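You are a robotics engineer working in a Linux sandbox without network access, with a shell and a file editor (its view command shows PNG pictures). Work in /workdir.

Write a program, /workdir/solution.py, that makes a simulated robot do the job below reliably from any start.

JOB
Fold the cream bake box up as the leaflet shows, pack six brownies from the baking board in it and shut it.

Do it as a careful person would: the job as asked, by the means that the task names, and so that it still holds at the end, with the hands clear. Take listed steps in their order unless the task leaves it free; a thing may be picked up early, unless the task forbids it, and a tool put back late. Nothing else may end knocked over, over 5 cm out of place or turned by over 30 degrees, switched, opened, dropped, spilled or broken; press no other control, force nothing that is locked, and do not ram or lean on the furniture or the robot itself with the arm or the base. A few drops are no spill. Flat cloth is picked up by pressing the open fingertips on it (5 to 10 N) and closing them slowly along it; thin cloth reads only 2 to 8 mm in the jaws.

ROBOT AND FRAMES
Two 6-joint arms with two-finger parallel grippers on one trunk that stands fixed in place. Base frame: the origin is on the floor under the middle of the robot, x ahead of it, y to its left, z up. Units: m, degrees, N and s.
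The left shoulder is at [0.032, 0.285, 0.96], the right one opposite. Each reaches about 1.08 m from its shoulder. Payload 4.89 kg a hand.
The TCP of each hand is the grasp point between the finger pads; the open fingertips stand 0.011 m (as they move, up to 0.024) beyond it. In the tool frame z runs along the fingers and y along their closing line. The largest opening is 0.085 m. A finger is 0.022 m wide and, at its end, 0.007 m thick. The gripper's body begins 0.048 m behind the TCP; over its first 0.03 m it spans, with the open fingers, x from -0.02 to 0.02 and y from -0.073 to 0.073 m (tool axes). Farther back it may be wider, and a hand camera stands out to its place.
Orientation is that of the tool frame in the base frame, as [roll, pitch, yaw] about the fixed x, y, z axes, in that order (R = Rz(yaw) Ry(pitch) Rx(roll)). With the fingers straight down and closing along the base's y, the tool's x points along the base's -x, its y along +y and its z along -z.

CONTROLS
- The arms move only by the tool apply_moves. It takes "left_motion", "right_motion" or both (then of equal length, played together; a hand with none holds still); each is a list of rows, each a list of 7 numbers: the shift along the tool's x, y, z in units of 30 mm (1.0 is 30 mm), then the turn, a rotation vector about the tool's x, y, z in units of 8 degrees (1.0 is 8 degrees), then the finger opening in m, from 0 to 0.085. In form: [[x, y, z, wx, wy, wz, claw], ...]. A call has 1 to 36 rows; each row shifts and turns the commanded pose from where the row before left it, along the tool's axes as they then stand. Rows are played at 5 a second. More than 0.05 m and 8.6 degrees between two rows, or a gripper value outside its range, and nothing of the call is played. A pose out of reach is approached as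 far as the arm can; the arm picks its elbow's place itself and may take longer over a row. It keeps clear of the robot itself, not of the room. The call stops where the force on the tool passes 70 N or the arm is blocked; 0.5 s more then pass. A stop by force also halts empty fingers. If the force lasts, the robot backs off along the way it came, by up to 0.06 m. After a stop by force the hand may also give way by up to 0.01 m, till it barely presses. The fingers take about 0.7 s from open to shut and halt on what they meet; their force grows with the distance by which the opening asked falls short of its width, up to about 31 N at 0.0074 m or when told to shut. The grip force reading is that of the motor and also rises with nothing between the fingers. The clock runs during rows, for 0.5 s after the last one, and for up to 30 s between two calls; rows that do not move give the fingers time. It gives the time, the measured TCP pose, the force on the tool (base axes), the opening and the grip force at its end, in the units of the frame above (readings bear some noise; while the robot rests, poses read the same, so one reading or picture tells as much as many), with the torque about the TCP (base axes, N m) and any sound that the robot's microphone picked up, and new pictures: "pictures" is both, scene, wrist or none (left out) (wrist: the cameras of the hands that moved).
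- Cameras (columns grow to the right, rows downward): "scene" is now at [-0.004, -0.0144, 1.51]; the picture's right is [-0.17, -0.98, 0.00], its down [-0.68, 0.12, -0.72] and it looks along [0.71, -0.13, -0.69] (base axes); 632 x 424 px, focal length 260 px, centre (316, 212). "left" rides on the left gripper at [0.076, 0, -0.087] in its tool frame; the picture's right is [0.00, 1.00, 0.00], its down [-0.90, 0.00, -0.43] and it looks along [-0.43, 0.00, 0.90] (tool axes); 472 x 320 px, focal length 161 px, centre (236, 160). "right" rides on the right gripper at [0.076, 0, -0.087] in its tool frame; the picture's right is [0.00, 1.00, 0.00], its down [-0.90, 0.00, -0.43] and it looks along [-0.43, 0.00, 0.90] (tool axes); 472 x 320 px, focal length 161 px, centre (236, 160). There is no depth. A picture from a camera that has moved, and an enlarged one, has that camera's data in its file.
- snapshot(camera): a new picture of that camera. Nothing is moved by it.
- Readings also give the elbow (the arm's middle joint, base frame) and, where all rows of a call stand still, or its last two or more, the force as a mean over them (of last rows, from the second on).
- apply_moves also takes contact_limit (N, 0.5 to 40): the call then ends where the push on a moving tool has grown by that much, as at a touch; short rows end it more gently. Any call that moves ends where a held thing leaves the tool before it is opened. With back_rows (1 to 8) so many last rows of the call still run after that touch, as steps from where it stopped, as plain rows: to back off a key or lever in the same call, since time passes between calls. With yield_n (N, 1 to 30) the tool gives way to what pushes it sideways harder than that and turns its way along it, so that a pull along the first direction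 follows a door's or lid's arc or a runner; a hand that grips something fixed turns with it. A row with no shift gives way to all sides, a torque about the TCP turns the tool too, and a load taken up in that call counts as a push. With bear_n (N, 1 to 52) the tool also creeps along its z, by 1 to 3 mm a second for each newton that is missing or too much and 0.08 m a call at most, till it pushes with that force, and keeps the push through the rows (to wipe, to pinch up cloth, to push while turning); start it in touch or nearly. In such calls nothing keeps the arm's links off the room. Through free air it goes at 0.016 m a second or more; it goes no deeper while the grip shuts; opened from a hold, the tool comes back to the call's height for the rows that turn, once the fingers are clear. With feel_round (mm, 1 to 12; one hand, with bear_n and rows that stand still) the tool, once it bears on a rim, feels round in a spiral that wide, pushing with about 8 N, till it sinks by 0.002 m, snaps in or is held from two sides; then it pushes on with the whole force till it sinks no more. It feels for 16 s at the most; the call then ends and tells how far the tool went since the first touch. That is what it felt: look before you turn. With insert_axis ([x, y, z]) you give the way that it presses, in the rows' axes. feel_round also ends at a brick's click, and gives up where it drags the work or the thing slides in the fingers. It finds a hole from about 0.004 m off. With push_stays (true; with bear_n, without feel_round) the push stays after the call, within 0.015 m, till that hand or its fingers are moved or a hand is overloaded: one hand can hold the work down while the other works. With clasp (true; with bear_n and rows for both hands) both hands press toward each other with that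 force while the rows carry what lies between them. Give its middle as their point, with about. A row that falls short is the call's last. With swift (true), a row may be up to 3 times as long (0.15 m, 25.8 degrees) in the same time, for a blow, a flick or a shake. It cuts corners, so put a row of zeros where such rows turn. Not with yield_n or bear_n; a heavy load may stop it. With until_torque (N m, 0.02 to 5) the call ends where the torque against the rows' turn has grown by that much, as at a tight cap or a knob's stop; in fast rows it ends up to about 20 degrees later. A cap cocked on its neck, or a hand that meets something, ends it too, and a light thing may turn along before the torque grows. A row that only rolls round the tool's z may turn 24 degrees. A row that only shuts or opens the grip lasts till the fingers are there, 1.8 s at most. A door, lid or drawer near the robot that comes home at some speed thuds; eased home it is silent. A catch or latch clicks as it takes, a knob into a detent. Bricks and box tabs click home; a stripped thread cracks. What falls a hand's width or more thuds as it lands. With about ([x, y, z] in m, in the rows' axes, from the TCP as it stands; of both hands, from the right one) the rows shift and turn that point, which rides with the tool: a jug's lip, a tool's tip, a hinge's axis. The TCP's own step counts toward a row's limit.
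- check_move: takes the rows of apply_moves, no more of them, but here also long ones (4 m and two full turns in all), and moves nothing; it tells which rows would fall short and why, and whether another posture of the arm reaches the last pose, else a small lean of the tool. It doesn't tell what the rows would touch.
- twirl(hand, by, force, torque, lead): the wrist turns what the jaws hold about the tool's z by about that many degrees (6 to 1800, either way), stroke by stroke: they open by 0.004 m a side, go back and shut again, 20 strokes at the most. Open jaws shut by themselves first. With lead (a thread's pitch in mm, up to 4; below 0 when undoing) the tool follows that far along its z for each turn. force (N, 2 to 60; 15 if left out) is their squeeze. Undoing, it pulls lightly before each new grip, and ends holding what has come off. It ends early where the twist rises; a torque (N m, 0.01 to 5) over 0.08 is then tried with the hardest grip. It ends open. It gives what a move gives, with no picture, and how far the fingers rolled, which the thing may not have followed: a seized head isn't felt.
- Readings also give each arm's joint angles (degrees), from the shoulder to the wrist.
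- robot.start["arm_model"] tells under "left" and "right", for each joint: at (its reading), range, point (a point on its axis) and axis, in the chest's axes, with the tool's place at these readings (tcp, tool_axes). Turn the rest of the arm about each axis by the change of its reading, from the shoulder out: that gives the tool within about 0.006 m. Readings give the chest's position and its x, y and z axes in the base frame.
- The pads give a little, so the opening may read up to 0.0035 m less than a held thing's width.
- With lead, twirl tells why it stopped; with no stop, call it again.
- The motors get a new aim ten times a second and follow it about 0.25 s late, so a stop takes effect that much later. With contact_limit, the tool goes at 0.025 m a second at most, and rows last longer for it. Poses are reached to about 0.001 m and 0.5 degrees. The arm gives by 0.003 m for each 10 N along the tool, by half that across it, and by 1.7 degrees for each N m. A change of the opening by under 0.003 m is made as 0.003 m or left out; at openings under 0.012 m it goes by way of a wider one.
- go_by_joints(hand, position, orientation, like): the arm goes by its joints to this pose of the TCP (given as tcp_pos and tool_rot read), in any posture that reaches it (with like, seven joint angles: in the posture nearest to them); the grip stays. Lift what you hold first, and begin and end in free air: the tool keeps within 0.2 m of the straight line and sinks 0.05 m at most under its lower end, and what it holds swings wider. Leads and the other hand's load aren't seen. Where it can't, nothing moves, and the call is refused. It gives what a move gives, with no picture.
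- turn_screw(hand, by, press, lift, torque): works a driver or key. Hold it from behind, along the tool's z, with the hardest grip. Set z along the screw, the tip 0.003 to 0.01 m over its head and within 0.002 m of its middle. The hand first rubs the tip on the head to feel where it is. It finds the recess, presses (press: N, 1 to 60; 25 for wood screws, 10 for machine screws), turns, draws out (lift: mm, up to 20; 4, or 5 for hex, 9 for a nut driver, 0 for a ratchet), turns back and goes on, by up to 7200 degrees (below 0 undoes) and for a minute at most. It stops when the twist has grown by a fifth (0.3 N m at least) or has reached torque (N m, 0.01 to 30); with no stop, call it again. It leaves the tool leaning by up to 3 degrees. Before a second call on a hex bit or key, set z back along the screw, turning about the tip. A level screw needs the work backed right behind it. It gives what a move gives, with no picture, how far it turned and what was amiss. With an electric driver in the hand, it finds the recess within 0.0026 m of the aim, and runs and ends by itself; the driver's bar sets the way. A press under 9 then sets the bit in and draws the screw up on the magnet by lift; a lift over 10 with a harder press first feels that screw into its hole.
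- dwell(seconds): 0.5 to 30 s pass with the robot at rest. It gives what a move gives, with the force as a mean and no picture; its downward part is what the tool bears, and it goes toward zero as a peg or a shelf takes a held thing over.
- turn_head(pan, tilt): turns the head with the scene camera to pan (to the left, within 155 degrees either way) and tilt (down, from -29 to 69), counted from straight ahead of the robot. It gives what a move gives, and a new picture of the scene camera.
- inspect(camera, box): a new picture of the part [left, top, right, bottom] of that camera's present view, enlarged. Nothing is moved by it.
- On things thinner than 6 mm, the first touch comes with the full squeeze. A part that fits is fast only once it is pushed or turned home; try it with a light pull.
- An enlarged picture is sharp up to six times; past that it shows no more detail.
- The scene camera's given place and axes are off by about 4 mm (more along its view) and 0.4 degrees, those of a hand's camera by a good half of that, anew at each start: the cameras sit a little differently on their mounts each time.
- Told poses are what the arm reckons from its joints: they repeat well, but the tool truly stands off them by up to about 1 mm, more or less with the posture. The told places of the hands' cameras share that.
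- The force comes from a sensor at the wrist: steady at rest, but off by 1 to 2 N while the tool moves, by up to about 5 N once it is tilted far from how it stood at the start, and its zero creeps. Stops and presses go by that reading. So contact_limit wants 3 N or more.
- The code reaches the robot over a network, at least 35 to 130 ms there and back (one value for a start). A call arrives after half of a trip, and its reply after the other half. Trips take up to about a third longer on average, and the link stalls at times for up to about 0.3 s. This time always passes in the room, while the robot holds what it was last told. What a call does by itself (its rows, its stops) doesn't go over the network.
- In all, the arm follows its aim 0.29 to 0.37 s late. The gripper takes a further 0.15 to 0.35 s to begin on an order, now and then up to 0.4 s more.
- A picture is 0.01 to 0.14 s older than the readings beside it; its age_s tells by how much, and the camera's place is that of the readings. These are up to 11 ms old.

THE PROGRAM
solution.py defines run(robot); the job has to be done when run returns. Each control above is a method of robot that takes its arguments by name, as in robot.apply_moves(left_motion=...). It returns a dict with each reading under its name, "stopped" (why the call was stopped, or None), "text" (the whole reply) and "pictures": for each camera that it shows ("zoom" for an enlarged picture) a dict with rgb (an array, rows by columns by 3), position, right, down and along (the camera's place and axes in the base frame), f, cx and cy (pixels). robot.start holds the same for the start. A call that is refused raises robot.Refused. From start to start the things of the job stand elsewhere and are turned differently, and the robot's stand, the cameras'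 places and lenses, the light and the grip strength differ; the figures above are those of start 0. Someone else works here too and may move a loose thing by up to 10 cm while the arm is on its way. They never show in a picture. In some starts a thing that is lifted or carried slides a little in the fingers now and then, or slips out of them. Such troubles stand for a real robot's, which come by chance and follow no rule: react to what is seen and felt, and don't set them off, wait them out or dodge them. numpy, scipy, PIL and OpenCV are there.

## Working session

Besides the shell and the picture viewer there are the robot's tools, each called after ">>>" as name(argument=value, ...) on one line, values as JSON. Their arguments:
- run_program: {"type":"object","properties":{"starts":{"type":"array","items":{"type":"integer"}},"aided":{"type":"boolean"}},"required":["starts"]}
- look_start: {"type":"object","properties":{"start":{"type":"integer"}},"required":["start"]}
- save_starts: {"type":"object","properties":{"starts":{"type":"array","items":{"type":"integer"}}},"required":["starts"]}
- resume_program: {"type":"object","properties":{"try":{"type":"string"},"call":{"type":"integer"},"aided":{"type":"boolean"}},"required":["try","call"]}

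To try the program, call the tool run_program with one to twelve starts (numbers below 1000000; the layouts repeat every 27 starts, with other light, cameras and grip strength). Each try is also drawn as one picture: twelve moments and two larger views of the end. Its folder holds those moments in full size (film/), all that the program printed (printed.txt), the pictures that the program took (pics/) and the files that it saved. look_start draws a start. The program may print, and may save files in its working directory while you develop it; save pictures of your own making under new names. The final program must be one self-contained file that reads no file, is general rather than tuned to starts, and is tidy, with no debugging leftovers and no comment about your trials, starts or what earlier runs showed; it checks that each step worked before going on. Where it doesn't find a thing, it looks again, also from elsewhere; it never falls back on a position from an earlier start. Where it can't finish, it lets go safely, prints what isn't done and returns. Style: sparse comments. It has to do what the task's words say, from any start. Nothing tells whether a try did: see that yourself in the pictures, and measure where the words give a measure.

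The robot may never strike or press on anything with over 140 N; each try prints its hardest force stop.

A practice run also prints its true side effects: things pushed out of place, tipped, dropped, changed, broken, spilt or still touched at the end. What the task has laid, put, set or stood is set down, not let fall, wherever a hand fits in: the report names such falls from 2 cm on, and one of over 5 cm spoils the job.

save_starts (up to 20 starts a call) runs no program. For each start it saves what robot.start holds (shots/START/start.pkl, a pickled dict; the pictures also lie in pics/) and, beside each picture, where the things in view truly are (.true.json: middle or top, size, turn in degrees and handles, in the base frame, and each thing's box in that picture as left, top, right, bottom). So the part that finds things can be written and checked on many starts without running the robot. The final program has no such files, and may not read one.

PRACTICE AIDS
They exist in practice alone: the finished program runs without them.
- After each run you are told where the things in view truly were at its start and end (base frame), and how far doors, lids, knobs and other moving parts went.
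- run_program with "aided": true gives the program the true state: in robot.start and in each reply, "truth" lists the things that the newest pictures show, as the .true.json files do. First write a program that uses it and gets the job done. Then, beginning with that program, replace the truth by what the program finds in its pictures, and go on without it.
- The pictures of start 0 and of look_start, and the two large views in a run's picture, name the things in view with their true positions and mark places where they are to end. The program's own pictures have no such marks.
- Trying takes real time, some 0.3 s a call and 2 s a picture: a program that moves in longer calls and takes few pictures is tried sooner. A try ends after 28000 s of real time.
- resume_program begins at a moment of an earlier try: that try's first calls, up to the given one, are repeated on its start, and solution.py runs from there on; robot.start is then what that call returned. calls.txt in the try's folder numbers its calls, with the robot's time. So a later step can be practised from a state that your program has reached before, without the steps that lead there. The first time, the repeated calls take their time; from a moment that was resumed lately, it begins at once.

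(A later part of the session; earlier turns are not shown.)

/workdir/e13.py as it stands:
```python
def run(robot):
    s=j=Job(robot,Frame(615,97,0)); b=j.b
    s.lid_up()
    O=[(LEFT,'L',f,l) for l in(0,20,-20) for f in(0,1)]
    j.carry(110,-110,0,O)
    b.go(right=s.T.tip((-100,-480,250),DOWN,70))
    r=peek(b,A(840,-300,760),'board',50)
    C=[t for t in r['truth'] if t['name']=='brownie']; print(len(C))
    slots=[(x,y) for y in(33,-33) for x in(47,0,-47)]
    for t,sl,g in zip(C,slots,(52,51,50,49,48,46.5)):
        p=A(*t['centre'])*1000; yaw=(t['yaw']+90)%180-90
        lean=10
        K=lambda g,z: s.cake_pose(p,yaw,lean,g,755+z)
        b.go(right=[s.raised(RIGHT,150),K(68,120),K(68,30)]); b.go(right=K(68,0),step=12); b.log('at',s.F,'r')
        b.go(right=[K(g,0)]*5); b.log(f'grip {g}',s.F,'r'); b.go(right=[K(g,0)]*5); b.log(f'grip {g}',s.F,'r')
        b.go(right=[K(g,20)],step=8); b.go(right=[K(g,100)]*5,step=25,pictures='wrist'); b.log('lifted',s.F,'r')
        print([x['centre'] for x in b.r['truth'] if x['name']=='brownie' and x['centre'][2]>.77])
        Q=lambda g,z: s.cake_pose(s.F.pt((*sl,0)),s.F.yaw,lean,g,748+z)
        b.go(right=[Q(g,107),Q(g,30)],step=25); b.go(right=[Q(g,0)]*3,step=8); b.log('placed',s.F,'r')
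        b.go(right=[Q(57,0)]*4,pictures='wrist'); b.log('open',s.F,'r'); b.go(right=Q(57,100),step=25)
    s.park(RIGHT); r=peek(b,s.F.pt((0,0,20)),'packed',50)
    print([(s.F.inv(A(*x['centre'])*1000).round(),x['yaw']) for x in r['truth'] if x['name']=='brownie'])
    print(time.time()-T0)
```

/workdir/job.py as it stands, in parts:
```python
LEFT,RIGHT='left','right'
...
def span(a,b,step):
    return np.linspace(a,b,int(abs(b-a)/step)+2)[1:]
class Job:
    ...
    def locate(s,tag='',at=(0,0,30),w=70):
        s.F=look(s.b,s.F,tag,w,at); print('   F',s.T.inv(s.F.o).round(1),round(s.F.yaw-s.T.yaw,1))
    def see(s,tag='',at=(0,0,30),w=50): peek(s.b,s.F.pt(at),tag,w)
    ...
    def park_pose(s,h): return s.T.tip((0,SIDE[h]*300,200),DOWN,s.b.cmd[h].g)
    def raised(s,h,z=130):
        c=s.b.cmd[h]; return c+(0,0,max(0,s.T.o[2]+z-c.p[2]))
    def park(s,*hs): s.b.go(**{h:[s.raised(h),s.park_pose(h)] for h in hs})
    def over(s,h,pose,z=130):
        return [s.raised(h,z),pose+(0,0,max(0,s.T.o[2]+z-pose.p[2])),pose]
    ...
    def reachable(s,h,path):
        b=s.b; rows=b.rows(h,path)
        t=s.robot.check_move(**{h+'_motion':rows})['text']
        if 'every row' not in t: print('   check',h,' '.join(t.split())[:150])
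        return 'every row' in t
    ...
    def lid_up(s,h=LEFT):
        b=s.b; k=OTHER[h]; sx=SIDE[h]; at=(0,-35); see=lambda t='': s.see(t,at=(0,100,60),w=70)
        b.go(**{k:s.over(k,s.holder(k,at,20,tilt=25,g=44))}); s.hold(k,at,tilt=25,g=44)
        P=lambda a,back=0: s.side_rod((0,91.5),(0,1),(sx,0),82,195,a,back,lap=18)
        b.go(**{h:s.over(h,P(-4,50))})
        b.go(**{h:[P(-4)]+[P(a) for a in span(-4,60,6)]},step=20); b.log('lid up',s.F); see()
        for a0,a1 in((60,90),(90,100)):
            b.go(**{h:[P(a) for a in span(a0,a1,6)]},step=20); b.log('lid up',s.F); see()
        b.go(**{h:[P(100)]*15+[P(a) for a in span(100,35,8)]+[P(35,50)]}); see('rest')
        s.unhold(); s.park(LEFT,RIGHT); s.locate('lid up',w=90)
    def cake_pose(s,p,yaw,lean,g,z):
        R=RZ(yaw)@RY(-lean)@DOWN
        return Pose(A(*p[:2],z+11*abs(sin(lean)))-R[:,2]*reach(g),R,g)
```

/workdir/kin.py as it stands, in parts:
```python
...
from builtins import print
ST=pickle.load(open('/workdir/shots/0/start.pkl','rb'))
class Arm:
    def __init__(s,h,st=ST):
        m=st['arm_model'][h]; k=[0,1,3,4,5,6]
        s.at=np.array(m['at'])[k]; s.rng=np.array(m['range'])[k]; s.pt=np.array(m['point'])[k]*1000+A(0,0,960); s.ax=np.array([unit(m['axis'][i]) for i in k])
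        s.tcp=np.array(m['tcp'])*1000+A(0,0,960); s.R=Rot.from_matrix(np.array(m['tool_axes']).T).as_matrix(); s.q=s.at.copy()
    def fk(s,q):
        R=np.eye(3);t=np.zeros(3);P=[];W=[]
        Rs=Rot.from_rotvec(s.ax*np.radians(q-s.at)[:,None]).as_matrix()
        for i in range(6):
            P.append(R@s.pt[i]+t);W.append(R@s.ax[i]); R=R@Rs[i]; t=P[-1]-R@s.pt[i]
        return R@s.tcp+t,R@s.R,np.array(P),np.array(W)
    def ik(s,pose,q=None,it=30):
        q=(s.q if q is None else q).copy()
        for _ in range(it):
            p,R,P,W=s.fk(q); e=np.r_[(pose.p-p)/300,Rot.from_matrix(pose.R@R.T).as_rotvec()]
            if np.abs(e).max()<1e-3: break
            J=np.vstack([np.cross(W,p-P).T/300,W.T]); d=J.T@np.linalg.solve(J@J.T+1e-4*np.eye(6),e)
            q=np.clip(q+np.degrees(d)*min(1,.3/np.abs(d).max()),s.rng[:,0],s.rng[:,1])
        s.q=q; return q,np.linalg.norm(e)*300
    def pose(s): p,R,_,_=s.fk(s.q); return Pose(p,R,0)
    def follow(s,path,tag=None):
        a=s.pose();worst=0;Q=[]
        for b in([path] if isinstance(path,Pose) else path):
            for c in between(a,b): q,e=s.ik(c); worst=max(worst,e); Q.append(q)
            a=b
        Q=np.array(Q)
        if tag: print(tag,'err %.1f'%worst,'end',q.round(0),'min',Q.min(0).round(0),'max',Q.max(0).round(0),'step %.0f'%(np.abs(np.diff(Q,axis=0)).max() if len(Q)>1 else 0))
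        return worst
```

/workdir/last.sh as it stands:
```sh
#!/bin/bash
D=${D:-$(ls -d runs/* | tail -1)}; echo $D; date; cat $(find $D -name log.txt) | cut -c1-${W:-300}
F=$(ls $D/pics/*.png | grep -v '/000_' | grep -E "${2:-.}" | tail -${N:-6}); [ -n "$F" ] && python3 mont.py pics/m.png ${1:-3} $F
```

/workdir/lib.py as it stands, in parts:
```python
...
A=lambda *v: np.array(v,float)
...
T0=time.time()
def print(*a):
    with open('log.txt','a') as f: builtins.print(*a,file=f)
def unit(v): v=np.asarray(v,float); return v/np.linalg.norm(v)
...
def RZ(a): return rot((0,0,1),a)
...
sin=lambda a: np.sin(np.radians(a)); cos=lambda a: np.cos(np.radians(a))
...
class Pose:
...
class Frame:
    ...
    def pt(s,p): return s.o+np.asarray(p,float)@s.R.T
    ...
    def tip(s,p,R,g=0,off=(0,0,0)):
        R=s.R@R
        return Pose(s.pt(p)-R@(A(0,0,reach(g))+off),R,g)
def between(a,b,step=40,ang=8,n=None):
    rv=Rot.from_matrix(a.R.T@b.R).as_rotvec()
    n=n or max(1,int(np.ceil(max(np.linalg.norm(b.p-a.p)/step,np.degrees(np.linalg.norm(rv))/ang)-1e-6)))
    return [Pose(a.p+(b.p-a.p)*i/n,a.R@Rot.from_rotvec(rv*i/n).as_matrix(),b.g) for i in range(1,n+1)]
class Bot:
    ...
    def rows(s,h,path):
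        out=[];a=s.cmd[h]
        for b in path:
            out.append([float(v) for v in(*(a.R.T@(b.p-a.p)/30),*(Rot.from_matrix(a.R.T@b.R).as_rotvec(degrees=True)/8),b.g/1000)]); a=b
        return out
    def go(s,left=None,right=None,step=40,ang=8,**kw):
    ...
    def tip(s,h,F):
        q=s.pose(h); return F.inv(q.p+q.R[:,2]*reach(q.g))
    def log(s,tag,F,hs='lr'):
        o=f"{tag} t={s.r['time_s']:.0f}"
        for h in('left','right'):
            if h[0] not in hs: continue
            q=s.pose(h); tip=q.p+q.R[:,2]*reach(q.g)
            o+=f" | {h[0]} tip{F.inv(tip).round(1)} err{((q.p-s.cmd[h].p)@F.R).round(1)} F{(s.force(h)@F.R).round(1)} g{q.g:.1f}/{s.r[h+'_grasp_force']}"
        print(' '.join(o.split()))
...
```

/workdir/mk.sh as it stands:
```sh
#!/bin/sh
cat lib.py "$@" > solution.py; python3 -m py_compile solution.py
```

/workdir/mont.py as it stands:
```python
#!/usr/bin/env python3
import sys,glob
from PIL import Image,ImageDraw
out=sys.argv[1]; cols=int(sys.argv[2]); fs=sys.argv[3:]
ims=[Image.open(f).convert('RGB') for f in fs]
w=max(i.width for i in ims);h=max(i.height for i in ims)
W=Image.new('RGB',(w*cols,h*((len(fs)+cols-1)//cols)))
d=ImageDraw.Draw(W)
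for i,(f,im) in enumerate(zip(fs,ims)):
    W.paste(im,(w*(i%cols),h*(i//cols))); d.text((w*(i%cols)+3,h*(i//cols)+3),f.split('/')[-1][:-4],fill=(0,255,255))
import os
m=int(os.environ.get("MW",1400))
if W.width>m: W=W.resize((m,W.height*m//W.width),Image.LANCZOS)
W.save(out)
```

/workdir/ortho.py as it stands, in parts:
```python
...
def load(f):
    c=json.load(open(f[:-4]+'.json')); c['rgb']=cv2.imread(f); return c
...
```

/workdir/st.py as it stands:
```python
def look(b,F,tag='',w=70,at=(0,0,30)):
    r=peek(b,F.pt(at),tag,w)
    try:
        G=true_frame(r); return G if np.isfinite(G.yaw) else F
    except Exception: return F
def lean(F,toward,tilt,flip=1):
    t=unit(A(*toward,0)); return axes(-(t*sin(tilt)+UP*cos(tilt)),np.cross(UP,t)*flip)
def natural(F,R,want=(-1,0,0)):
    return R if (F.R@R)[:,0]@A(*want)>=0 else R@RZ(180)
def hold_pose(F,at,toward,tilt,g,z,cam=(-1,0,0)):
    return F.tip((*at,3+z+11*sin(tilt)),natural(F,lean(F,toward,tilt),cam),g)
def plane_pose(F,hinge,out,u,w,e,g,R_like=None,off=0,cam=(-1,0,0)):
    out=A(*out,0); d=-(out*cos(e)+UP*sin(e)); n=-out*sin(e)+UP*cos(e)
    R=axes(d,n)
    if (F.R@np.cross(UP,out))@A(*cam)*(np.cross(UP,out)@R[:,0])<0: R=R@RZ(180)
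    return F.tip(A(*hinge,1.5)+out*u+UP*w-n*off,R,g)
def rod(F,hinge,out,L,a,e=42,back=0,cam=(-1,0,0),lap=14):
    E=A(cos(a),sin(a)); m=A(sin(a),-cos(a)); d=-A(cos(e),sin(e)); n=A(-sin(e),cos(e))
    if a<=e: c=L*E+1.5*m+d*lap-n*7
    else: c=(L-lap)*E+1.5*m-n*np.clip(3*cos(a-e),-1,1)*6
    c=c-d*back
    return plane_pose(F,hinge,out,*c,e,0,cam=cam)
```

View /workdir/pics/m.png

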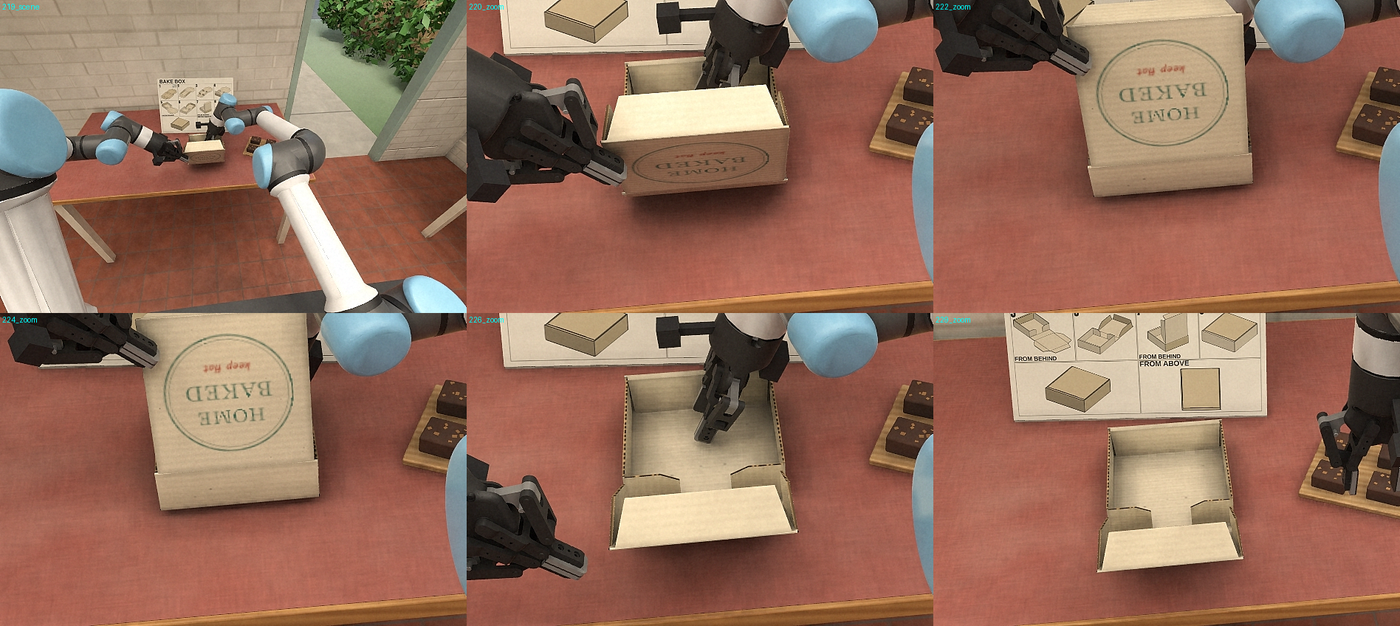

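```bash
cd /workdir; python3 - <<'E'
import pickle
st=pickle.load(open('shots/0/start.pkl','rb'))
print([k for k in st])
for h in('left','right'):
    for k,v in st['arm_model'][h].items(): print(h,k,v)
for n in (1,14,22):
    st=pickle.load(open(f'shots/{n}/start.pkl','rb'))
    print(n,st['chest position'],st['chest axes'],st['arm_model']['left']['point'][0],st['left_joint angles'],st['right_joint angles'],st['head pan, tilt'])
E
cat runs/024_start2/calls.txt | tail -22; cat tab.py
```

```text
['stopped', 'text', 'time_s', 'left_tcp_pos', 'left_tool_rot', 'left_wrist_force', 'left_moment', 'left_finger_gap', 'left_grasp_force', 'left_joint angles', 'left_elbow', 'right_tcp_pos', 'right_tool_rot', 'right_wrist_force', 'right_moment', 'right_finger_gap', 'right_grasp_force', 'right_joint angles', 'right_elbow', 'chest position', 'chest axes', 'head pan, tilt', 'pictures', 'arm_model']
left at [11.74, 21.83, 0.0, 83.58, 105.44, 89.98, 11.76]
left range [[-170.0, 170.0], [-95.0, 112.0], [0.0, 0.0], [2.0, 164.0], [-66.0, 273.0], [-170.0, 170.0], [-175.0, 175.0]]
left point [[0.06, 0.42, 0.0], [0.0319, 0.2849, 0.0], [0.0319, 0.2849, 0.0], [0.2133, 0.381, 0.3945], [0.5833, 0.3041, 0.2903], [0.5575, 0.1797, 0.2903], [0.6554, 0.1594, 0.1904]]
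left axis [[0.0, 0.0, -1.0], [0.2035, 0.9791, 0.0], [0.0, 0.0, 0.0], [0.2035, 0.9791, 0.0], [-0.2035, -0.9791, 0.0], [0.9791, -0.2035, 0.0004], [-0.0004, 0.0004, 1.0]]
left slides [False, False, False, False, False, False, False]
left tcp [0.6555, 0.1593, 0.0483]
left tool_axes [[-1.0, -0.0003, -0.0004], [-0.0003, 1.0, -0.0004], [0.0004, -0.0004, -1.0]]
right at [-16.12, 3.16, 0.0, 100.94, 104.07, 90.0, -16.1]
right range [[-170.0, 170.0], [-95.0, 112.0], [0.0, 0.0], [2.0, 164.0], [-66.0, 273.0], [-170.0, 170.0], [-175.0, 175.0]]
right point [[0.06, -0.42, 0.0], [0.0983, -0.2874, 0.0], [0.0983, -0.2874, 0.0], [0.0844, -0.4198, 0.4244], [0.4497, -0.5253, 0.3289], [0.4849, -0.4033, 0.3289], [0.581, -0.4311, 0.2289]]
right axis [[0.0, 0.0, 1.0], [0.2776, 0.9607, 0.0], [0.0, 0.0, 0.0], [0.2776, 0.9607, 0.0], [-0.2776, -0.9607, 0.0], [-0.9607, 0.2776, 0.0004], [-0.0003, 0.0002, -1.0]]
right slides [False, False, False, False, False, False, False]
right tcp [0.5809, -0.431, 0.0868]
right tool_axes [[-1.0, 0.0003, 0.0003], [0.0003, 1.0, 0.0002], [-0.0003, 0.0002, -1.0]]
1 [0.0, 0.0, 0.9598] [[1.0, 0.0, 0.0], [0.0, 1.0, 0.0], [0.0, 0.0, 1.0]] [0.06, 0.42, 0.0] [2.8, 15.6, 0.0, 86.1, 101.7, 90.0, 2.8] [-5.5, 1.4, 0.0, 108.3, 109.7, 90.0, -5.5] [-0.8, 41.3]
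14 [0.0, -0.0001, 0.96] [[1.0, 0.0004, 0.0], [-0.0004, 1.0, 0.0], [0.0, 0.0, 1.0]] [0.06, 0.42, 0.0] [-2.9, 13.3, 0.0, 98.1, 111.4, 90.0, -2.9] [4.5, 17.8, 0.0, 84.6, 102.4, 90.0, 4.5] [5.7, 47.5]
22 [-0.0001, -0.0001, 0.96] [[1.0, 0.0, 0.0], [0.0, 1.0, 0.0], [0.0, 0.0, 1.0]] [0.06, 0.42, 0.0] [19.8, 12.7, 0.0, 93.3, 106.1, 90.0, 19.8] [-13.0, 11.5, 0.0, 97.9, 109.3, 89.9, -13.0] [-6.1, 44.0]
171 340.2 s apply_moves
172 341.2 s apply_moves
173 345.0 s apply_moves
174 345.1 s inspect
175 349.1 s apply_moves
176 350.8 s apply_moves
177 354.9 s apply_moves
178 360.4 s apply_moves
179 360.5 s snapshot
180 360.6 s inspect
181 362.6 s apply_moves
182 362.7 s inspect
183 363.9 s apply_moves
184 364.1 s inspect
185 370.1 s apply_moves
186 370.2 s inspect
187 371.6 s apply_moves
188 375.8 s apply_moves
189 375.9 s inspect
190 376.0 s check_move
191 376.1 s check_move
192 379.8 s apply_moves
import numpy as np,cv2,json,glob
from ortho import load,proj
X,Y=np.meshgrid(np.arange(1400,400,-5),np.arange(950,-650,-5),indexing='ij')
P=np.stack([X,Y,X*0+740],-1)/1000
T=[]
for s in range(27):
    c=load(f'shots/{s}/pics/000_scene.png');u,v=proj(c,P)
    o=cv2.remap(c['rgb'],u.astype('f')-.5,v.astype('f')-.5,cv2.INTER_LINEAR)
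    for x in(600,800,1000,1200): cv2.line(o,(0,(1400-x)//5),(12,(1400-x)//5),(0,255,255))
    cv2.line(o,(190,190),(190,200),(0,255,255)); cv2.putText(o,str(s),(15,15),0,.5,(0,255,255)); T.append(o)
T+=[T[0]*0]*3
cv2.imwrite('pics/m.png',np.vstack([np.hstack(T[i*5:i*5+5]) for i in range(6)]))
```

```bash
cd /workdir; cat >> lib.py <<'E'
JOINTS=[0,1,3,4,5,6]
class Arm:
    def __init__(s,m):
        s.at=np.array(m['at'])[JOINTS]; s.rng=np.array(m['range'])[JOINTS]+np.outer([5,5,16,5,5,7],[1,-1])
        s.pt=np.array(m['point'])[JOINTS]*1000+A(0,0,960); s.ax=np.array([unit(m['axis'][i]) for i in JOINTS])
        s.tcp=np.array(m['tcp'])*1000+A(0,0,960); s.R=Rot.from_matrix(np.array(m['tool_axes']).T).as_matrix()
    def fk(s,q):
        R=np.eye(3);t=np.zeros(3);P=[];W=[]
        Rs=Rot.from_rotvec(s.ax*np.radians(q-s.at)[:,None]).as_matrix()
        for i in range(6):
            P.append(R@s.pt[i]+t);W.append(R@s.ax[i]); R=R@Rs[i]; t=P[-1]-R@s.pt[i]
        return R@s.tcp+t,R@s.R,np.array(P),np.array(W)
    def follow(s,q,path):
        a=Pose(*s.fk(q)[:2],0)
        for b in path:
            for c in between(a,b,60,15):
                for _ in range(12):
                    p,R,P,W=s.fk(q); e=np.r_[(c.p-p)/300,Rot.from_matrix(c.R@R.T).as_rotvec()]
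                    if np.abs(e).max()<3e-3: break
                    J=np.vstack([np.cross(W,p-P).T/300,W.T]); d=J.T@np.linalg.solve(J@J.T+1e-4*np.eye(6),e)
                    q=np.clip(q+np.degrees(d)*min(1,.4/np.abs(d).max()),s.rng[:,0],s.rng[:,1])
                else: return None
            a=b
        return q
import pickle
MODEL=pickle.load(open('/workdir/shots/0/start.pkl','rb'))['arm_model'] if 0 else None
E
python3 - <<'E'
import pickle,re
m=pickle.load(open('/workdir/shots/0/start.pkl','rb'))['arm_model']
s=open('/workdir/lib.py').read()
s=s[:s.index('import pickle\nMODEL')]+'MODEL='+repr(m)+'\n'
open('/workdir/lib.py','w').write(s)
s=open('/workdir/job.py').read()
s=s.replace("""        b=s.b; rows=b.rows(h,path)
""","""        b=s.b; rows=b.rows(h,path)
        if Arm(MODEL[h]).follow(np.array(b.r[h+'_joint angles'])[JOINTS],path) is None: return False
""")
s=s.replace("at=(0,-35); see","at=(0,-5); see")
open('/workdir/job.py','w').write(s)
s=open('/workdir/e13.py').read()
s=s.replace("    s.lid_up()\n","").replace("O=[(LEFT,'L',f,l) for l in(0,20,-20) for f in(0,1)]","O=[(h,w,f,l) for l in(0,20,-20) for h in(LEFT,RIGHT) for w in 'LR' for f in(0,1)]")
s=s.replace("Frame(615,97,0));","Frame(615,97,0),Frame(862.7,33.7,91));")
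open('/workdir/e13.py','w').write(s)
E
sed -i 's/^class Arm:/class Arm0:/' kin.py; sh mk.sh st.py job.py e13.py
```

```text
(no output)
```

>>> resume_program(try="024_start2", call=189, aided=true)

```text
start 2: the program ran to its end; ended at 527 s after 73 calls; force stops 0; side effects: none; picture: runs/025_start2/film.png
truly, at the start (base frame, m): cream bake box middle [0.767, 0.048, 0.741], turned -14.0 degrees; brownie middle [0.909, -0.24, 0.761], turned 155.0 degrees; cream bake box inside top [0.768, 0.05, 0.743], turned -14.0 degrees; brownie middle [0.874, -0.315, 0.761], turned 155.0 degrees; brownie middle [0.77, -0.359, 0.761], turned 158.0 degrees; brownie middle [0.839, -0.39, 0.761], turned 155.0 degrees; brownie middle [0.805, -0.283, 0.761], turned 153.0 degrees; brownie middle [0.839, -0.208, 0.761], turned 151.0 degrees; cream bake box left side middle [0.659, 0.075, 0.741], turned to 0.0 degrees (shut 90.0, open 0.0); cream bake box left back ear middle [0.687, 0.189, 0.741], turned to 0.0 degrees (shut 90.0, open 0.0); cream bake box back wall middle [0.796, 0.162, 0.741], turned to -0.0 degrees (shut 90.0, open 0.0); cream bake box left front ear middle [0.63, -0.039, 0.741], turned to -0.0 degrees (shut 90.0, open 0.0); cream bake box left lid wing middle [0.725, 0.299, 0.741], turned to 0.0 degrees (shut 90.0, open 0.0); cream bake box lid middle [0.823, 0.271, 0.741], turned to 0.0 degrees (shut 90.0, open 0.0); cream bake box front wall middle [0.739, -0.065, 0.741], turned to -0.0 degrees (shut 90.0, open 0.0); cream bake box wall top middle [0.732, -0.093, 0.741], turned to -0.0 degrees (shut 90.0, open 0.0)
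truly, at the end (base frame, m): cream bake box middle [0.723, -0.017, 0.742], turned 1.0 degrees; brownie middle [0.722, 0.019, 0.754], turned -178.0 degrees; cream bake box inside top [0.723, -0.016, 0.743], turned 1.0 degrees; brownie middle [0.676, 0.021, 0.754], turned -179.0 degrees; brownie middle [0.771, -0.05, 0.755], turned -179.0 degrees; brownie middle [0.724, -0.051, 0.755], turned -179.0 degrees; brownie middle [0.675, -0.049, 0.755], turned -179.0 degrees; brownie middle [0.909, -0.239, 0.761], turned 155.0 degrees; cream bake box lid flap middle [0.72, 0.252, 0.876], turned to 95.4 degrees (shut 90.0, open 0.0); cream bake box wall top middle [0.724, -0.106, 0.792], turned to 94.9 degrees (shut 90.0, open 0.0); cream bake box front wall middle [0.724, -0.109, 0.767], turned to 89.5 degrees (shut 90.0, open 0.0); cream bake box inner wall middle [0.723, -0.102, 0.767], turned to 84.3 degrees (shut 90.0, open 0.0); cream bake box left lid wing middle [0.641, 0.183, 0.833], turned to 94.5 degrees (shut 90.0, open 0.0); cream bake box left side middle [0.636, -0.018, 0.767], turned to 90.2 degrees (shut 90.0, open 0.0); cream bake box lid middle [0.721, 0.191, 0.814], turned to -1.2 degrees (shut 90.0, open 0.0); cream bake box right lid wing middle [0.801, 0.184, 0.833], turned to 96.1 degrees (shut 90.0, open 0.0)
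truly, parts that move: cream bake box left side turns from 90 (shut) to 0 (open) degrees: 0 at the start, 0 to 90.2 on the way, 90.2 at the end; cream bake box left back ear turns from 90 (shut) to 0 (open) degrees: 0 at the start, 0 to 91.5 on the way, 91.3 at the end; cream bake box back wall turns from 90 (shut) to 0 (open) degrees: -0 at the start, -2.2 to 89.8 on the way, 32.7 at the end; cream bake box left front ear turns from 90 (shut) to 0 (open) degrees: -0 at the start, -0 to 89.6 on the way, 89.6 at the end; cream bake box left lid wing turns from 90 (shut) to 0 (open) degrees: 0 at the start, 0 to 94.7 on the way, 94.5 at the end; cream bake box lid turns from 90 (shut) to 0 (open) degrees: 0 at the start, -1.2 to 11.7 on the way, -1.2 at the end; cream bake box front wall turns from 90 (shut) to 0 (open) degrees: -0 at the start, -0 to 89.5 on the way, 89.5 at the end; cream bake box wall top turns from 90 (shut) to 0 (open) degrees: -0 at the start, -0 to 95.2 on the way, 94.9 at the end
```

```bash
cd /workdir; W=200 N=12 bash last.sh 4; tail -3 runs/025_start2/calls.txt
```

```text
runs/025_start2
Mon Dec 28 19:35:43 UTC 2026
carry left R 0 0
pinch t=382 | l tip[86.4 21.6 23.4] err[-0.2 1.6 -0.4] F[ 0.2 -0. -2. ] g2.9/30.6
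moved t=386 | l tip[84.8 20. 23.3] err[-1.8 0. -0.5] F[-0.5 0.7 -1.5] g2.9/30.1
  peek carried box[0.724, -0.015, 0.742],0.0,0 fw=90 iw=84 l=-1 lf=95 llw=94 ls=90 rlw=96 wt=95
   F [ 108.7 -111.8    0. ] 0.2
  peek board box[0.724, -0.015, 0.742],0.0,0 bw=33 l=-1 lbe=91 lf=95 llw=94 rbe=92 rlw=96 wt=95
6
at t=399 | r tip[ 184.8 -225. 16.8] err[0.2 0.9 0.1] F[ 0.6 -0.2 0.2] g67.2/0.2
grip 52 t=401 | r tip[ 185.2 -225.5 16.6] err[ 0.6 0.3 -0.3] F[ 0.5 -0.4 -1.1] g52.0/0.1
grip 52 t=403 | r tip[ 185.2 -225.5 16.5] err[ 0.6 0.3 -0.4] F[ 0.1 -0.2 -0.7] g52.0/0.0
lifted t=407 | r tip[ 184.8 -225.4 116.4] err[ 0.2 0.4 -0.5] F[-0.2 -0.4 -1.2] g52.0/0.1
[]
placed t=413 | r tip[47.4 33. 9.7] err[ 0.4 0. -0.2] F[ 0.2 0.1 -0.1] g52.0/0.0
open t=414 | r tip[47. 33.2 10.1] err[0.1 0.2 0.2] F[ 0.4 -0.2 -0.4] g57.1/0.0
at t=421 | r tip[ 150. -300.8 16.9] err[ 0.7 -0.1 0. ] F[ 0.4 0.2 -0.3] g67.9/0.1
grip 51 t=422 | r tip[ 149.6 -300.9 16.7] err[ 0.3 -0.3 -0.2] F[ 0.3 -0.4 -1.5] g51.2/0.9
grip 51 t=424 | r tip[ 149.6 -300.9 16.7] err[ 0.3 -0.3 -0.2] F[ 0.4 -0. -1. ] g51.2/0.8
lifted t=428 | r tip[ 149.8 -301.1 117.2] err[ 0.5 -0.5 0.3] F[ 0.1 -0.1 -1.8] g51.2/1.3
[[0.874, -0.315, 0.859]]
placed t=435 | r tip[ 0.3 32.6 10.3] err[ 0.3 -0.3 0.4] F[0.3 0.1 0.5] g51.2/0.8
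open t=436 | r tip[ 0.2 32.5 10.4] err[ 0.2 -0.4 0.5] F[ 0.2 0.1 -0.3] g57.1/0.0
at t=443 | r tip[ 45.5 -344.7 17.6] err[ 0.2 -0.3 0.6] F[ 0.5 0.3 -0.3] g68.4/0.1
grip 50 t=445 | r tip[ 46.2 -344.7 17.7] err[ 0.8 -0.4 1. ] F[ 0.3 -0. -0.6] g48.8/1.2
grip 50 t=447 | r tip[ 46.2 -344.7 17.7] err[ 0.8 -0.4 1. ] F[ 0.2 -0.1 -0.9] g48.8/1.1
lifted t=450 | r tip[ 46.6 -344.6 117.3] err[ 1.2 -0.3 0.6] F[ 0.1 -0.5 -1.3] g48.8/1.1
[[0.77, -0.359, 0.861]]
placed t=457 | r tip[-46.1 32.8 10.7] err[ 0.8 -0.1 1. ] F[ 0.5 0.2 -0.3] g48.8/1.8
open t=459 | r tip[-46.2 32.8 10.9] err[ 0.8 -0.1 1. ] F[ 0.6 -0.3 0.1] g56.9/0.1
at t=466 | r tip[ 114.7 -376. 18.3] err[ 0.6 -0.4 1.4] F[ 0.3 0.2 -0.2] g67.9/0.1
grip 49 t=468 | r tip[ 114.8 -376.3 17.9] err[ 0.6 -0.8 0.9] F[ 0. 0.2 -0.6] g49.2/0.5
grip 49 t=469 | r tip[ 114.8 -376.3 17.9] err[ 0.6 -0.8 0.9] F[ 0.1 -0.1 -0.4] g49.2/1.3
lifted t=473 | r tip[ 114.8 -375.9 118.4] err[ 0.6 -0.4 1.4] F[-0. -0.5 -1.5] g49.2/1.1
[[0.839, -0.39, 0.863]]
placed t=480 | r tip[ 48.3 -33.5 10.7] err[ 1.3 -0.5 0.7] F[0. 0.3 0. ] g49.2/1.6
open t=481 | r tip[ 48. -33.4 12. ] err[ 1. -0.4 2.1] F[0.9 0.5 2.2] g57.1/0.1
at t=487 | r tip[ 81.6 -268.9 18.4] err[ 1.1 -0.4 1.4] F[-0.1 0.3 0.1] g68.4/0.1
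grip 48 t=489 | r tip[ 81.5 -268.9 18.2] err[ 0.9 -0.4 1.4] F[ 0.7 -0.2 -0.7] g47.3/3.4
grip 48 t=491 | r tip[ 81.4 -268.9 18.2] err[ 0.8 -0.4 1.4] F[ 0.6 -0. -0.1] g47.3/2.8
lifted t=495 | r tip[ 81.5 -268.9 118. ] err[ 0.9 -0.4 1.2] F[ 0.4 0.2 -1.3] g47.3/3.1
[[0.805, -0.283, 0.861]]
placed t=500 | r tip[ 1.8 -33.5 11.5] err[ 1.8 -0.4 1.7] F[0.9 0.4 0. ] g47.3/2.5
open t=502 | r tip[ 1.6 -33.5 11.5] err[ 1.6 -0.4 1.6] F[0.8 0.2 1. ] g57.1/0.5
at t=508 | r tip[ 116.1 -194.3 18.7] err[ 1.4 -0.7 1.8] F[ 0.4 -0.1 0.1] g67.9/0.0
   ! stopped in row 5 (right hand): the held thing left the tool; the commanded pose is now the measured one
grip 46.5 t=510 | r tip[ 114.7 -193.9 18. ] err[-0. -0.3 0.9] F[1.7 0.3 1. ] g47.3/2.6
grip 46.5 t=512 | r tip[ 114.7 -193.8 17.7] err[-0. -0.2 0.6] F[ 0.8 -0.2 1. ] g47.3/2.6
lifted t=516 | r tip[ 114.7 -194. 116.8] err[-0. -0.4 -0.3] F[ 0.5 -0.2 -1.2] g47.3/2.3
[[0.838, -0.208, 0.861]]
placed t=522 | r tip[-47. -32.7 10.3] err[0. 0.3 0.2] F[ 0.5 -0. 1.4] g47.5/2.2
open t=523 | r tip[-47.2 -33. 10.5] err[-0.2 -0. 0.6] F[0.4 0.3 0.8] g57.1/0.0
  peek packed box[0.723, -0.017, 0.742],1.0,0 fw=90 iw=84 l=-1 lf=95 llw=94 ls=90 rlw=96 wt=95
[(array([-2., 34., 14.]), -178.0), (array([-48.,  36.,  14.]), -179.0), (array([ 47., -35.,  15.]), -179.0), (array([  0., -36.,  15.]), -179.0), (array([-49., -34.,  15.]), -179.0), (array([ 185., -2
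248.590092420578
260 524.9 s apply_moves
261 526.9 s apply_moves
262 527.0 s inspect
```

View /workdir/pics/m.png

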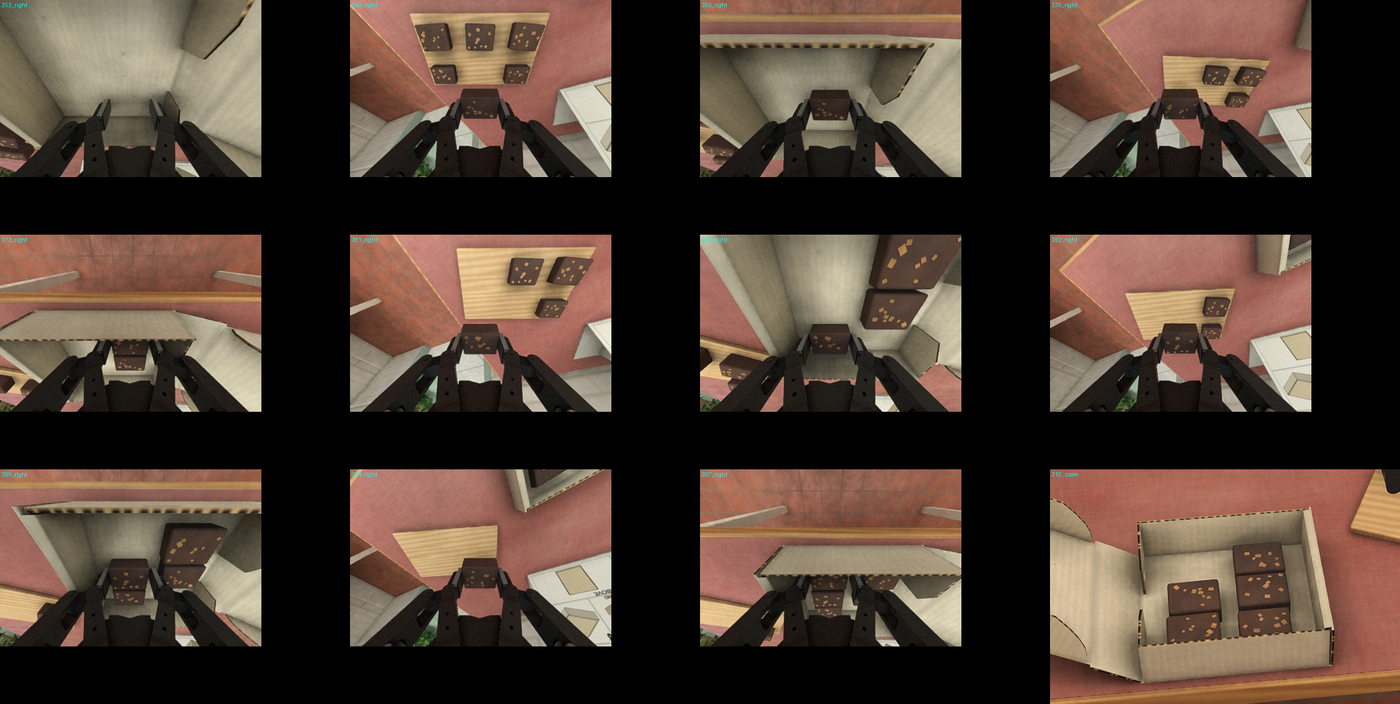

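```bash
cd /workdir
cat >> job.py <<'E'
    def lid_rod(s,bw,lid,back=0,e=42,lap=24):
        q=rod(s.F,(0,91.5+51.2*cos(bw)),(0,1),172.8,bw+lid,e,back,s.T.R@A(-1,0,0),lap)
        return q+(0,0,51.2*sin(bw))
E
cat > e14.py <<'E'
def run(robot):
    s=j=Job(robot,Frame(615,97,0),Frame(723,-17,1)); b=j.b
    p=A(909,-239,761); yaw=-25; lean=10; g=46
    K=lambda g,z: s.cake_pose(p,yaw,lean,g,755+z)
    b.go(right=[s.raised(RIGHT,150),K(68,120),K(68,30)]); b.go(right=K(68,0),step=12)
    b.go(right=[K(g,0)]*5); b.log(f'grip {g}',s.F,'r')
    Q=lambda g,z: s.cake_pose(s.F.pt((47,36,0)),s.F.yaw,lean,g,748+z)
    b.go(right=[K(g,100),Q(g,107),Q(g,30)],step=25); b.go(right=[Q(g,0)]*3,step=8); b.log('placed',s.F,'r')
    b.go(right=[Q(56,0)]*4); b.log('open',s.F,'r'); b.go(right=Q(56,100),step=25); s.park(RIGHT); s.locate('packed')
    F=s.F; see=lambda t='': s.see(t,at=(0,0,70),w=60)
    H=lambda z: F.tip((0,-92,z),natural(F,lean_(F,(0,-1),40),(-1,0,0))@RZ(0),0)
    b.go(right=s.over(RIGHT,H(80))); b.go(right=H(52),step=8); b.hold=RIGHT; b.log('hold',F)
    P=s.lid_rod
    b.go(left=s.over(LEFT,P(24,0,50),200)); b.go(left=[P(24,0)]+[P(a,(a-24)/6.6) for a in span(24,90,6)],step=20); b.log('up',F); see()
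    for a0,a1 in((10,35),(35,55)):
        b.go(left=[P(90,a) for a in span(a0,a1,6)],step=20); b.log(f'lid {a1}',F); see()
    b.hold=None; b.go(right=[H(52)+F.R@A(0,-30,30),s.park_pose(RIGHT)]); see()
    for a0,a1 in((55,68),(68,74),(74,79),(79,84),(84,88),(88,90),(90,92)):
        b.go(left=[P(89,a+1) for a in span(a0,a1,3)],step=8); b.log(f'lid {a1}',F,'l'); see()
    b.go(left=[P(89,93)]*25); b.log('held',F,'l'); see()
    b.go(left=b.cmd[LEFT]+(0,0,15),step=5); see('rel');b.go(left=b.cmd[LEFT]+(0,0,80),step=15); see('rel')
    s.park(LEFT); see(); robot.dwell(seconds=10); see()
    print(time.time()-T0)
lean_=lean
E
sh mk.sh st.py job.py e14.py
```

```text
(no output)
```

>>> resume_program(try="025_start2", call=262, aided=true)

```text
start 2: the program ran to its end; ended at 603 s after 45 calls; force stops 0; side effects: bake box flap is still touched; picture: runs/026_start2/film.png
truly, at the start (base frame, m): cream bake box middle [0.767, 0.048, 0.741], turned -14.0 degrees; brownie middle [0.909, -0.24, 0.761], turned 155.0 degrees; cream bake box inside top [0.768, 0.05, 0.743], turned -14.0 degrees; brownie middle [0.874, -0.315, 0.761], turned 155.0 degrees; brownie middle [0.77, -0.359, 0.761], turned 158.0 degrees; brownie middle [0.839, -0.39, 0.761], turned 155.0 degrees; brownie middle [0.805, -0.283, 0.761], turned 153.0 degrees; brownie middle [0.839, -0.208, 0.761], turned 151.0 degrees; cream bake box left side middle [0.659, 0.075, 0.741], turned to 0.0 degrees (shut 90.0, open 0.0); cream bake box left back ear middle [0.687, 0.189, 0.741], turned to 0.0 degrees (shut 90.0, open 0.0); cream bake box back wall middle [0.796, 0.162, 0.741], turned to -0.0 degrees (shut 90.0, open 0.0); cream bake box left front ear middle [0.63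, -0.039, 0.741], turned to -0.0 degrees (shut 90.0, open 0.0); cream bake box left lid wing middle [0.725, 0.299, 0.741], turned to 0.0 degrees (shut 90.0, open 0.0); cream bake box lid middle [0.823, 0.271, 0.741], turned to 0.0 degrees (shut 90.0, open 0.0); cream bake box front wall middle [0.739, -0.065, 0.741], turned to -0.0 degrees (shut 90.0, open 0.0); cream bake box wall top middle [0.732, -0.093, 0.741], turned to -0.0 degrees (shut 90.0, open 0.0)
truly, at the end (base frame, m): cream bake box middle [0.63, 0.314, 0.742], turned -2.0 degrees; brownie middle [0.629, 0.35, 0.755], turned 179.0 degrees; cream bake box inside top [0.63, 0.316, 0.744], turned -2.0 degrees; brownie middle [0.584, 0.354, 0.752], turned 179.0 degrees; brownie middle [0.675, 0.279, 0.759], turned 178.0 degrees; brownie middle [0.629, 0.281, 0.755], turned 178.0 degrees; brownie middle [0.58, 0.284, 0.751], turned 178.0 degrees; brownie middle [0.676, 0.349, 0.759], turned 179.0 degrees; cream bake box lid flap middle [0.617, 0.385, 0.933], turned to 96.4 degrees (shut 90.0, open 0.0); cream bake box lid middle [0.624, 0.426, 0.856], turned to 67.8 degrees (shut 90.0, open 0.0); cream bake box right lid wing middle [0.703, 0.403, 0.861], turned to 96.1 degrees (shut 90.0, open 0.0); cream bake box left lid wing middle [0.544, 0.409, 0.848], turned to 94.4 degrees (shut 90.0, open 0.0); cream bake box left back ear middle [0.573, 0.405, 0.763], turned to 87.9 degrees (shut 90.0, open 0.0); cream bake box right back ear middle [0.688, 0.401, 0.772], turned to 89.1 degrees (shut 90.0, open 0.0); cream bake box back wall middle [0.632, 0.426, 0.758], turned to 36.2 degrees (shut 90.0, open 0.0); cream bake box right side middle [0.713, 0.311, 0.775], turned to 91.1 degrees (shut 90.0,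 open 0.0)
truly, parts that move: cream bake box left side turns from 90 (shut) to 0 (open) degrees: 0 at the start, 0 to 90.2 on the way, 90.2 at the end; cream bake box left back ear turns from 90 (shut) to 0 (open) degrees: 0 at the start, 0 to 91.5 on the way, 87.9 at the end; cream bake box back wall turns from 90 (shut) to 0 (open) degrees: -0 at the start, -0 to 36.2 on the way, 36.2 at the end; cream bake box left front ear turns from 90 (shut) to 0 (open) degrees: -0 at the start, -0 to -0 on the way, -0 at the end; cream bake box left lid wing turns from 90 (shut) to 0 (open) degrees: 0 at the start, 0 to 94.6 on the way, 94.4 at the end; cream bake box lid turns from 90 (shut) to 0 (open) degrees: 0 at the start, -1.2 to 91.1 on the way, 67.8 at the end; cream bake box front wall turns from 90 (shut) to 0 (open) degrees: -0 at the start, -0 to 89.5 on the way, 89.5 at the end; cream bake box wall top turns from 90 (shut) to 0 (open) degrees: -0 at the start, -0 to 95 on the way, 95 at the end
```

```bash
cd /workdir; W=220 N=16 bash last.sh 4; head -300 runs/026_start2/calls.txt | tail -40 | tr '\n' ';'
```

```text
runs/026_start2
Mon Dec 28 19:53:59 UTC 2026
grip 46 t=534 | r tip[ 182. -225.9 16.8] err[ 0. -0.6 -0.2] F[ 0.3 -0.5 -1.1] g46.4/3.4
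placed t=541 | r tip[47.5 35.9 10.1] err[ 0.5 -0.2 0.1] F[0.8 0.2 1.3] g46.4/3.5
open t=543 | r tip[47.5 35.8 9.4] err[ 0.5 -0.3 -0.6] F[0.3 0.2 0. ] g56.4/0.1
  peek packed box[0.723, -0.017, 0.742],1.0,0 fw=90 iw=84 l=-1 lf=95 llw=94 ls=90 rlw=96 wt=95
   F [ 107.8 -114.2    0. ] 0.6
hold t=553 | l tip[-104.1 415.3 200.6] err[0. 0.1 0. ] F[-0. -0.1 -1.3] g36.0/0.0 | r tip[ 0.4 -92.2 52.5] err[ 0.5 -0.2 0.5] F[-0.4 1.7 3.1] g0.0/25.7
up t=562 | l tip[ 0.2 71.5 195.7] err[0.3 0.3 0.6] F[ 0.2 -0.1 -2.9] g0.0/28.3 | r tip[ 0.3 -92.4 52.2] err[ 0.4 -0.4 0.2] F[0.3 0.9 3.1] g0.0/26.0
  peek  box[0.723, -0.017, 0.741],1.0,0 fw=90 iw=84 l=9 lf=95 llw=94 rlw=96 rs=91 wt=95
lid 35 t=564 | l tip[ 0. 9.5 174.1] err[0.1 0.6 0.3] F[-0.6 -0.2 -2.5] g0.0/28.8 | r tip[ 0.3 -92.4 52.2] err[ 0.4 -0.4 0.2] F[0.1 1.1 3.1] g0.0/26.2
  peek  box[0.723, -0.017, 0.741],1.0,0 fw=90 iw=84 l=34 lf=95 llw=94 rlw=96 rs=91 wt=95
lid 55 t=566 | l tip[ 0.2 -31.7 143.1] err[0.2 0.5 0.8] F[ 1.3 -0.9 -2.6] g0.0/28.3 | r tip[ 0.3 -92.4 52.2] err[ 0.4 -0.4 0.2] F[0.3 1. 3. ] g0.0/26.4
  peek  box[0.723, -0.017, 0.741],1.0,0 fw=90 iw=84 l=54 lf=95 llw=94 rlw=96 rs=91 wt=95
  peek  box[0.723, -0.017, 0.741],1.0,0 fw=90 iw=84 l=54 lf=95 llw=94 rlw=96 rs=91 wt=95
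lid 68 t=571 | l tip[ 0.3 -48.9 114.8] err[0.3 0.1 0.5] F[-0.2 -1.2 -2.1] g0.0/29.0
  peek  box[0.723, -0.017, 0.741],1.0,0 fw=90 iw=84 l=67 lf=95 llw=94 rlw=96 rs=91 wt=95
lid 74 t=573 | l tip[ 0.3 -54.2 99.9] err[0.4 0. 0.3] F[ 0.4 -1.2 -2.4] g0.0/28.8
  peek  box[0.723, -0.017, 0.741],1.0,0 fw=90 iw=84 l=73 lf=95 llw=94 rlw=96 rs=91 wt=95
lid 79 t=574 | l tip[ 0.1 -56. 91.4] err[0.2 1.5 4.3] F[-1.3 1.3 7.2] g0.0/28.6
  peek  box[0.723, -0.017, 0.741],0.0,0 fw=90 iw=84 l=76 lf=96 llw=94 rlw=96 rs=91 wt=95
lid 84 t=576 | l tip[ 0.4 -56.6 91.1] err[ 0.3 3.1 16.6] F[-7.1 7.4 31.2] g0.0/28.7
  peek  box[0.723, -0.018, 0.741],0.0,0 fw=90 iw=84 l=76 lf=96 llw=94 rlw=96 rs=91 wt=95
lid 88 t=577 | l tip[ 0.5 -60.3 64.2] err[ 0.6 -0.1 0.3] F[-0. -0.5 -2.5] g0.0/28.4
  peek  box[0.723, -0.018, 0.742],0.0,0 fw=90 iw=84 l=87 lf=96 llw=94 rlw=96 rs=91 wt=95
lid 90 t=578 | l tip[ 0.6 -60.3 59.2] err[0.7 0.1 0.5] F[ 0.3 -1.9 -2.2] g0.0/29.6
  peek  box[0.723, -0.018, 0.742],0.0,0 fw=90 iw=84 l=89 lf=96 llw=94 rlw=96 rs=91 wt=95
lid 92 t=579 | l tip[ 0.4 -60.3 53.8] err[0.5 0. 0.3] F[ 0.2 -1.5 -1.8] g0.0/28.6
  peek  box[0.723, -0.018, 0.742],0.0,0 fw=90 iw=84 l=91 lf=96 llw=94 rlw=96 rs=91 wt=95
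held t=585 | l tip[ 0.4 -60.3 53.8] err[0.5 0. 0.3] F[-0.1 -1.4 -2. ] g0.0/28.8
  peek  box[0.723, -0.018, 0.742],0.0,0 fw=90 iw=84 l=91 lf=96 llw=94 rlw=96 rs=91 wt=95
  peek rel box[0.723, -0.018, 0.742],0.0,0 fw=90 iw=84 l=86 lf=96 llw=94 rlw=96 rs=91 wt=95
  peek rel box[0.723, -0.018, 0.742],0.0,0 fw=90 iw=84 l=65 lf=96 llw=94 rlw=96 rs=91 wt=95
  peek  box[0.63, 0.314, 0.742],-2.0,5 bw=36 l=68 lbe=88 lf=96 llw=94 rbe=89 rlw=96 rs=91
  peek  box[0.63, 0.314, 0.742],-2.0,5 bw=36 l=68 lbe=88 lf=96 llw=94 rbe=89 rlw=96 rs=91
319.53247690200806
261 526.9 s apply_moves;262 527.0 s inspect;263 530.3 s apply_moves;264 531.7 s apply_moves;265 534.2 s apply_moves;266 539.0 s apply_moves;267 541.0 s apply_moves;268 542.6 s apply_moves;269 544.2 s apply_moves;270 546.8 s apply_moves;271 547.0 s snapshot;272 547.1 s inspect;273 551.0 s apply_moves;274 552.6 s apply_moves;275 555.6 s apply_moves;276 561.8 s apply_moves;277 562.0 s inspect;278 563.8 s apply_moves;279 563.9 s inspect;280 565.5 s apply_moves;281 565.6 s inspect;282 569.5 s apply_moves;283 569.6 s inspect;284 571.4 s apply_moves;285 571.5 s inspect;286 573.1 s apply_moves;287 573.2 s inspect;288 574.4 s apply_moves;289 574.5 s inspect;290 575.7 s apply_moves;291 575.9 s inspect;292 577.1 s apply_moves;293 577.2 s inspect;294 578.2 s apply_moves;295 578.3 s inspect;296 579.3 s apply_moves;297 579.4 s inspect;298 585.3 s apply_moves;299 585.4 s inspect;300 586.8 s apply_moves;
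```

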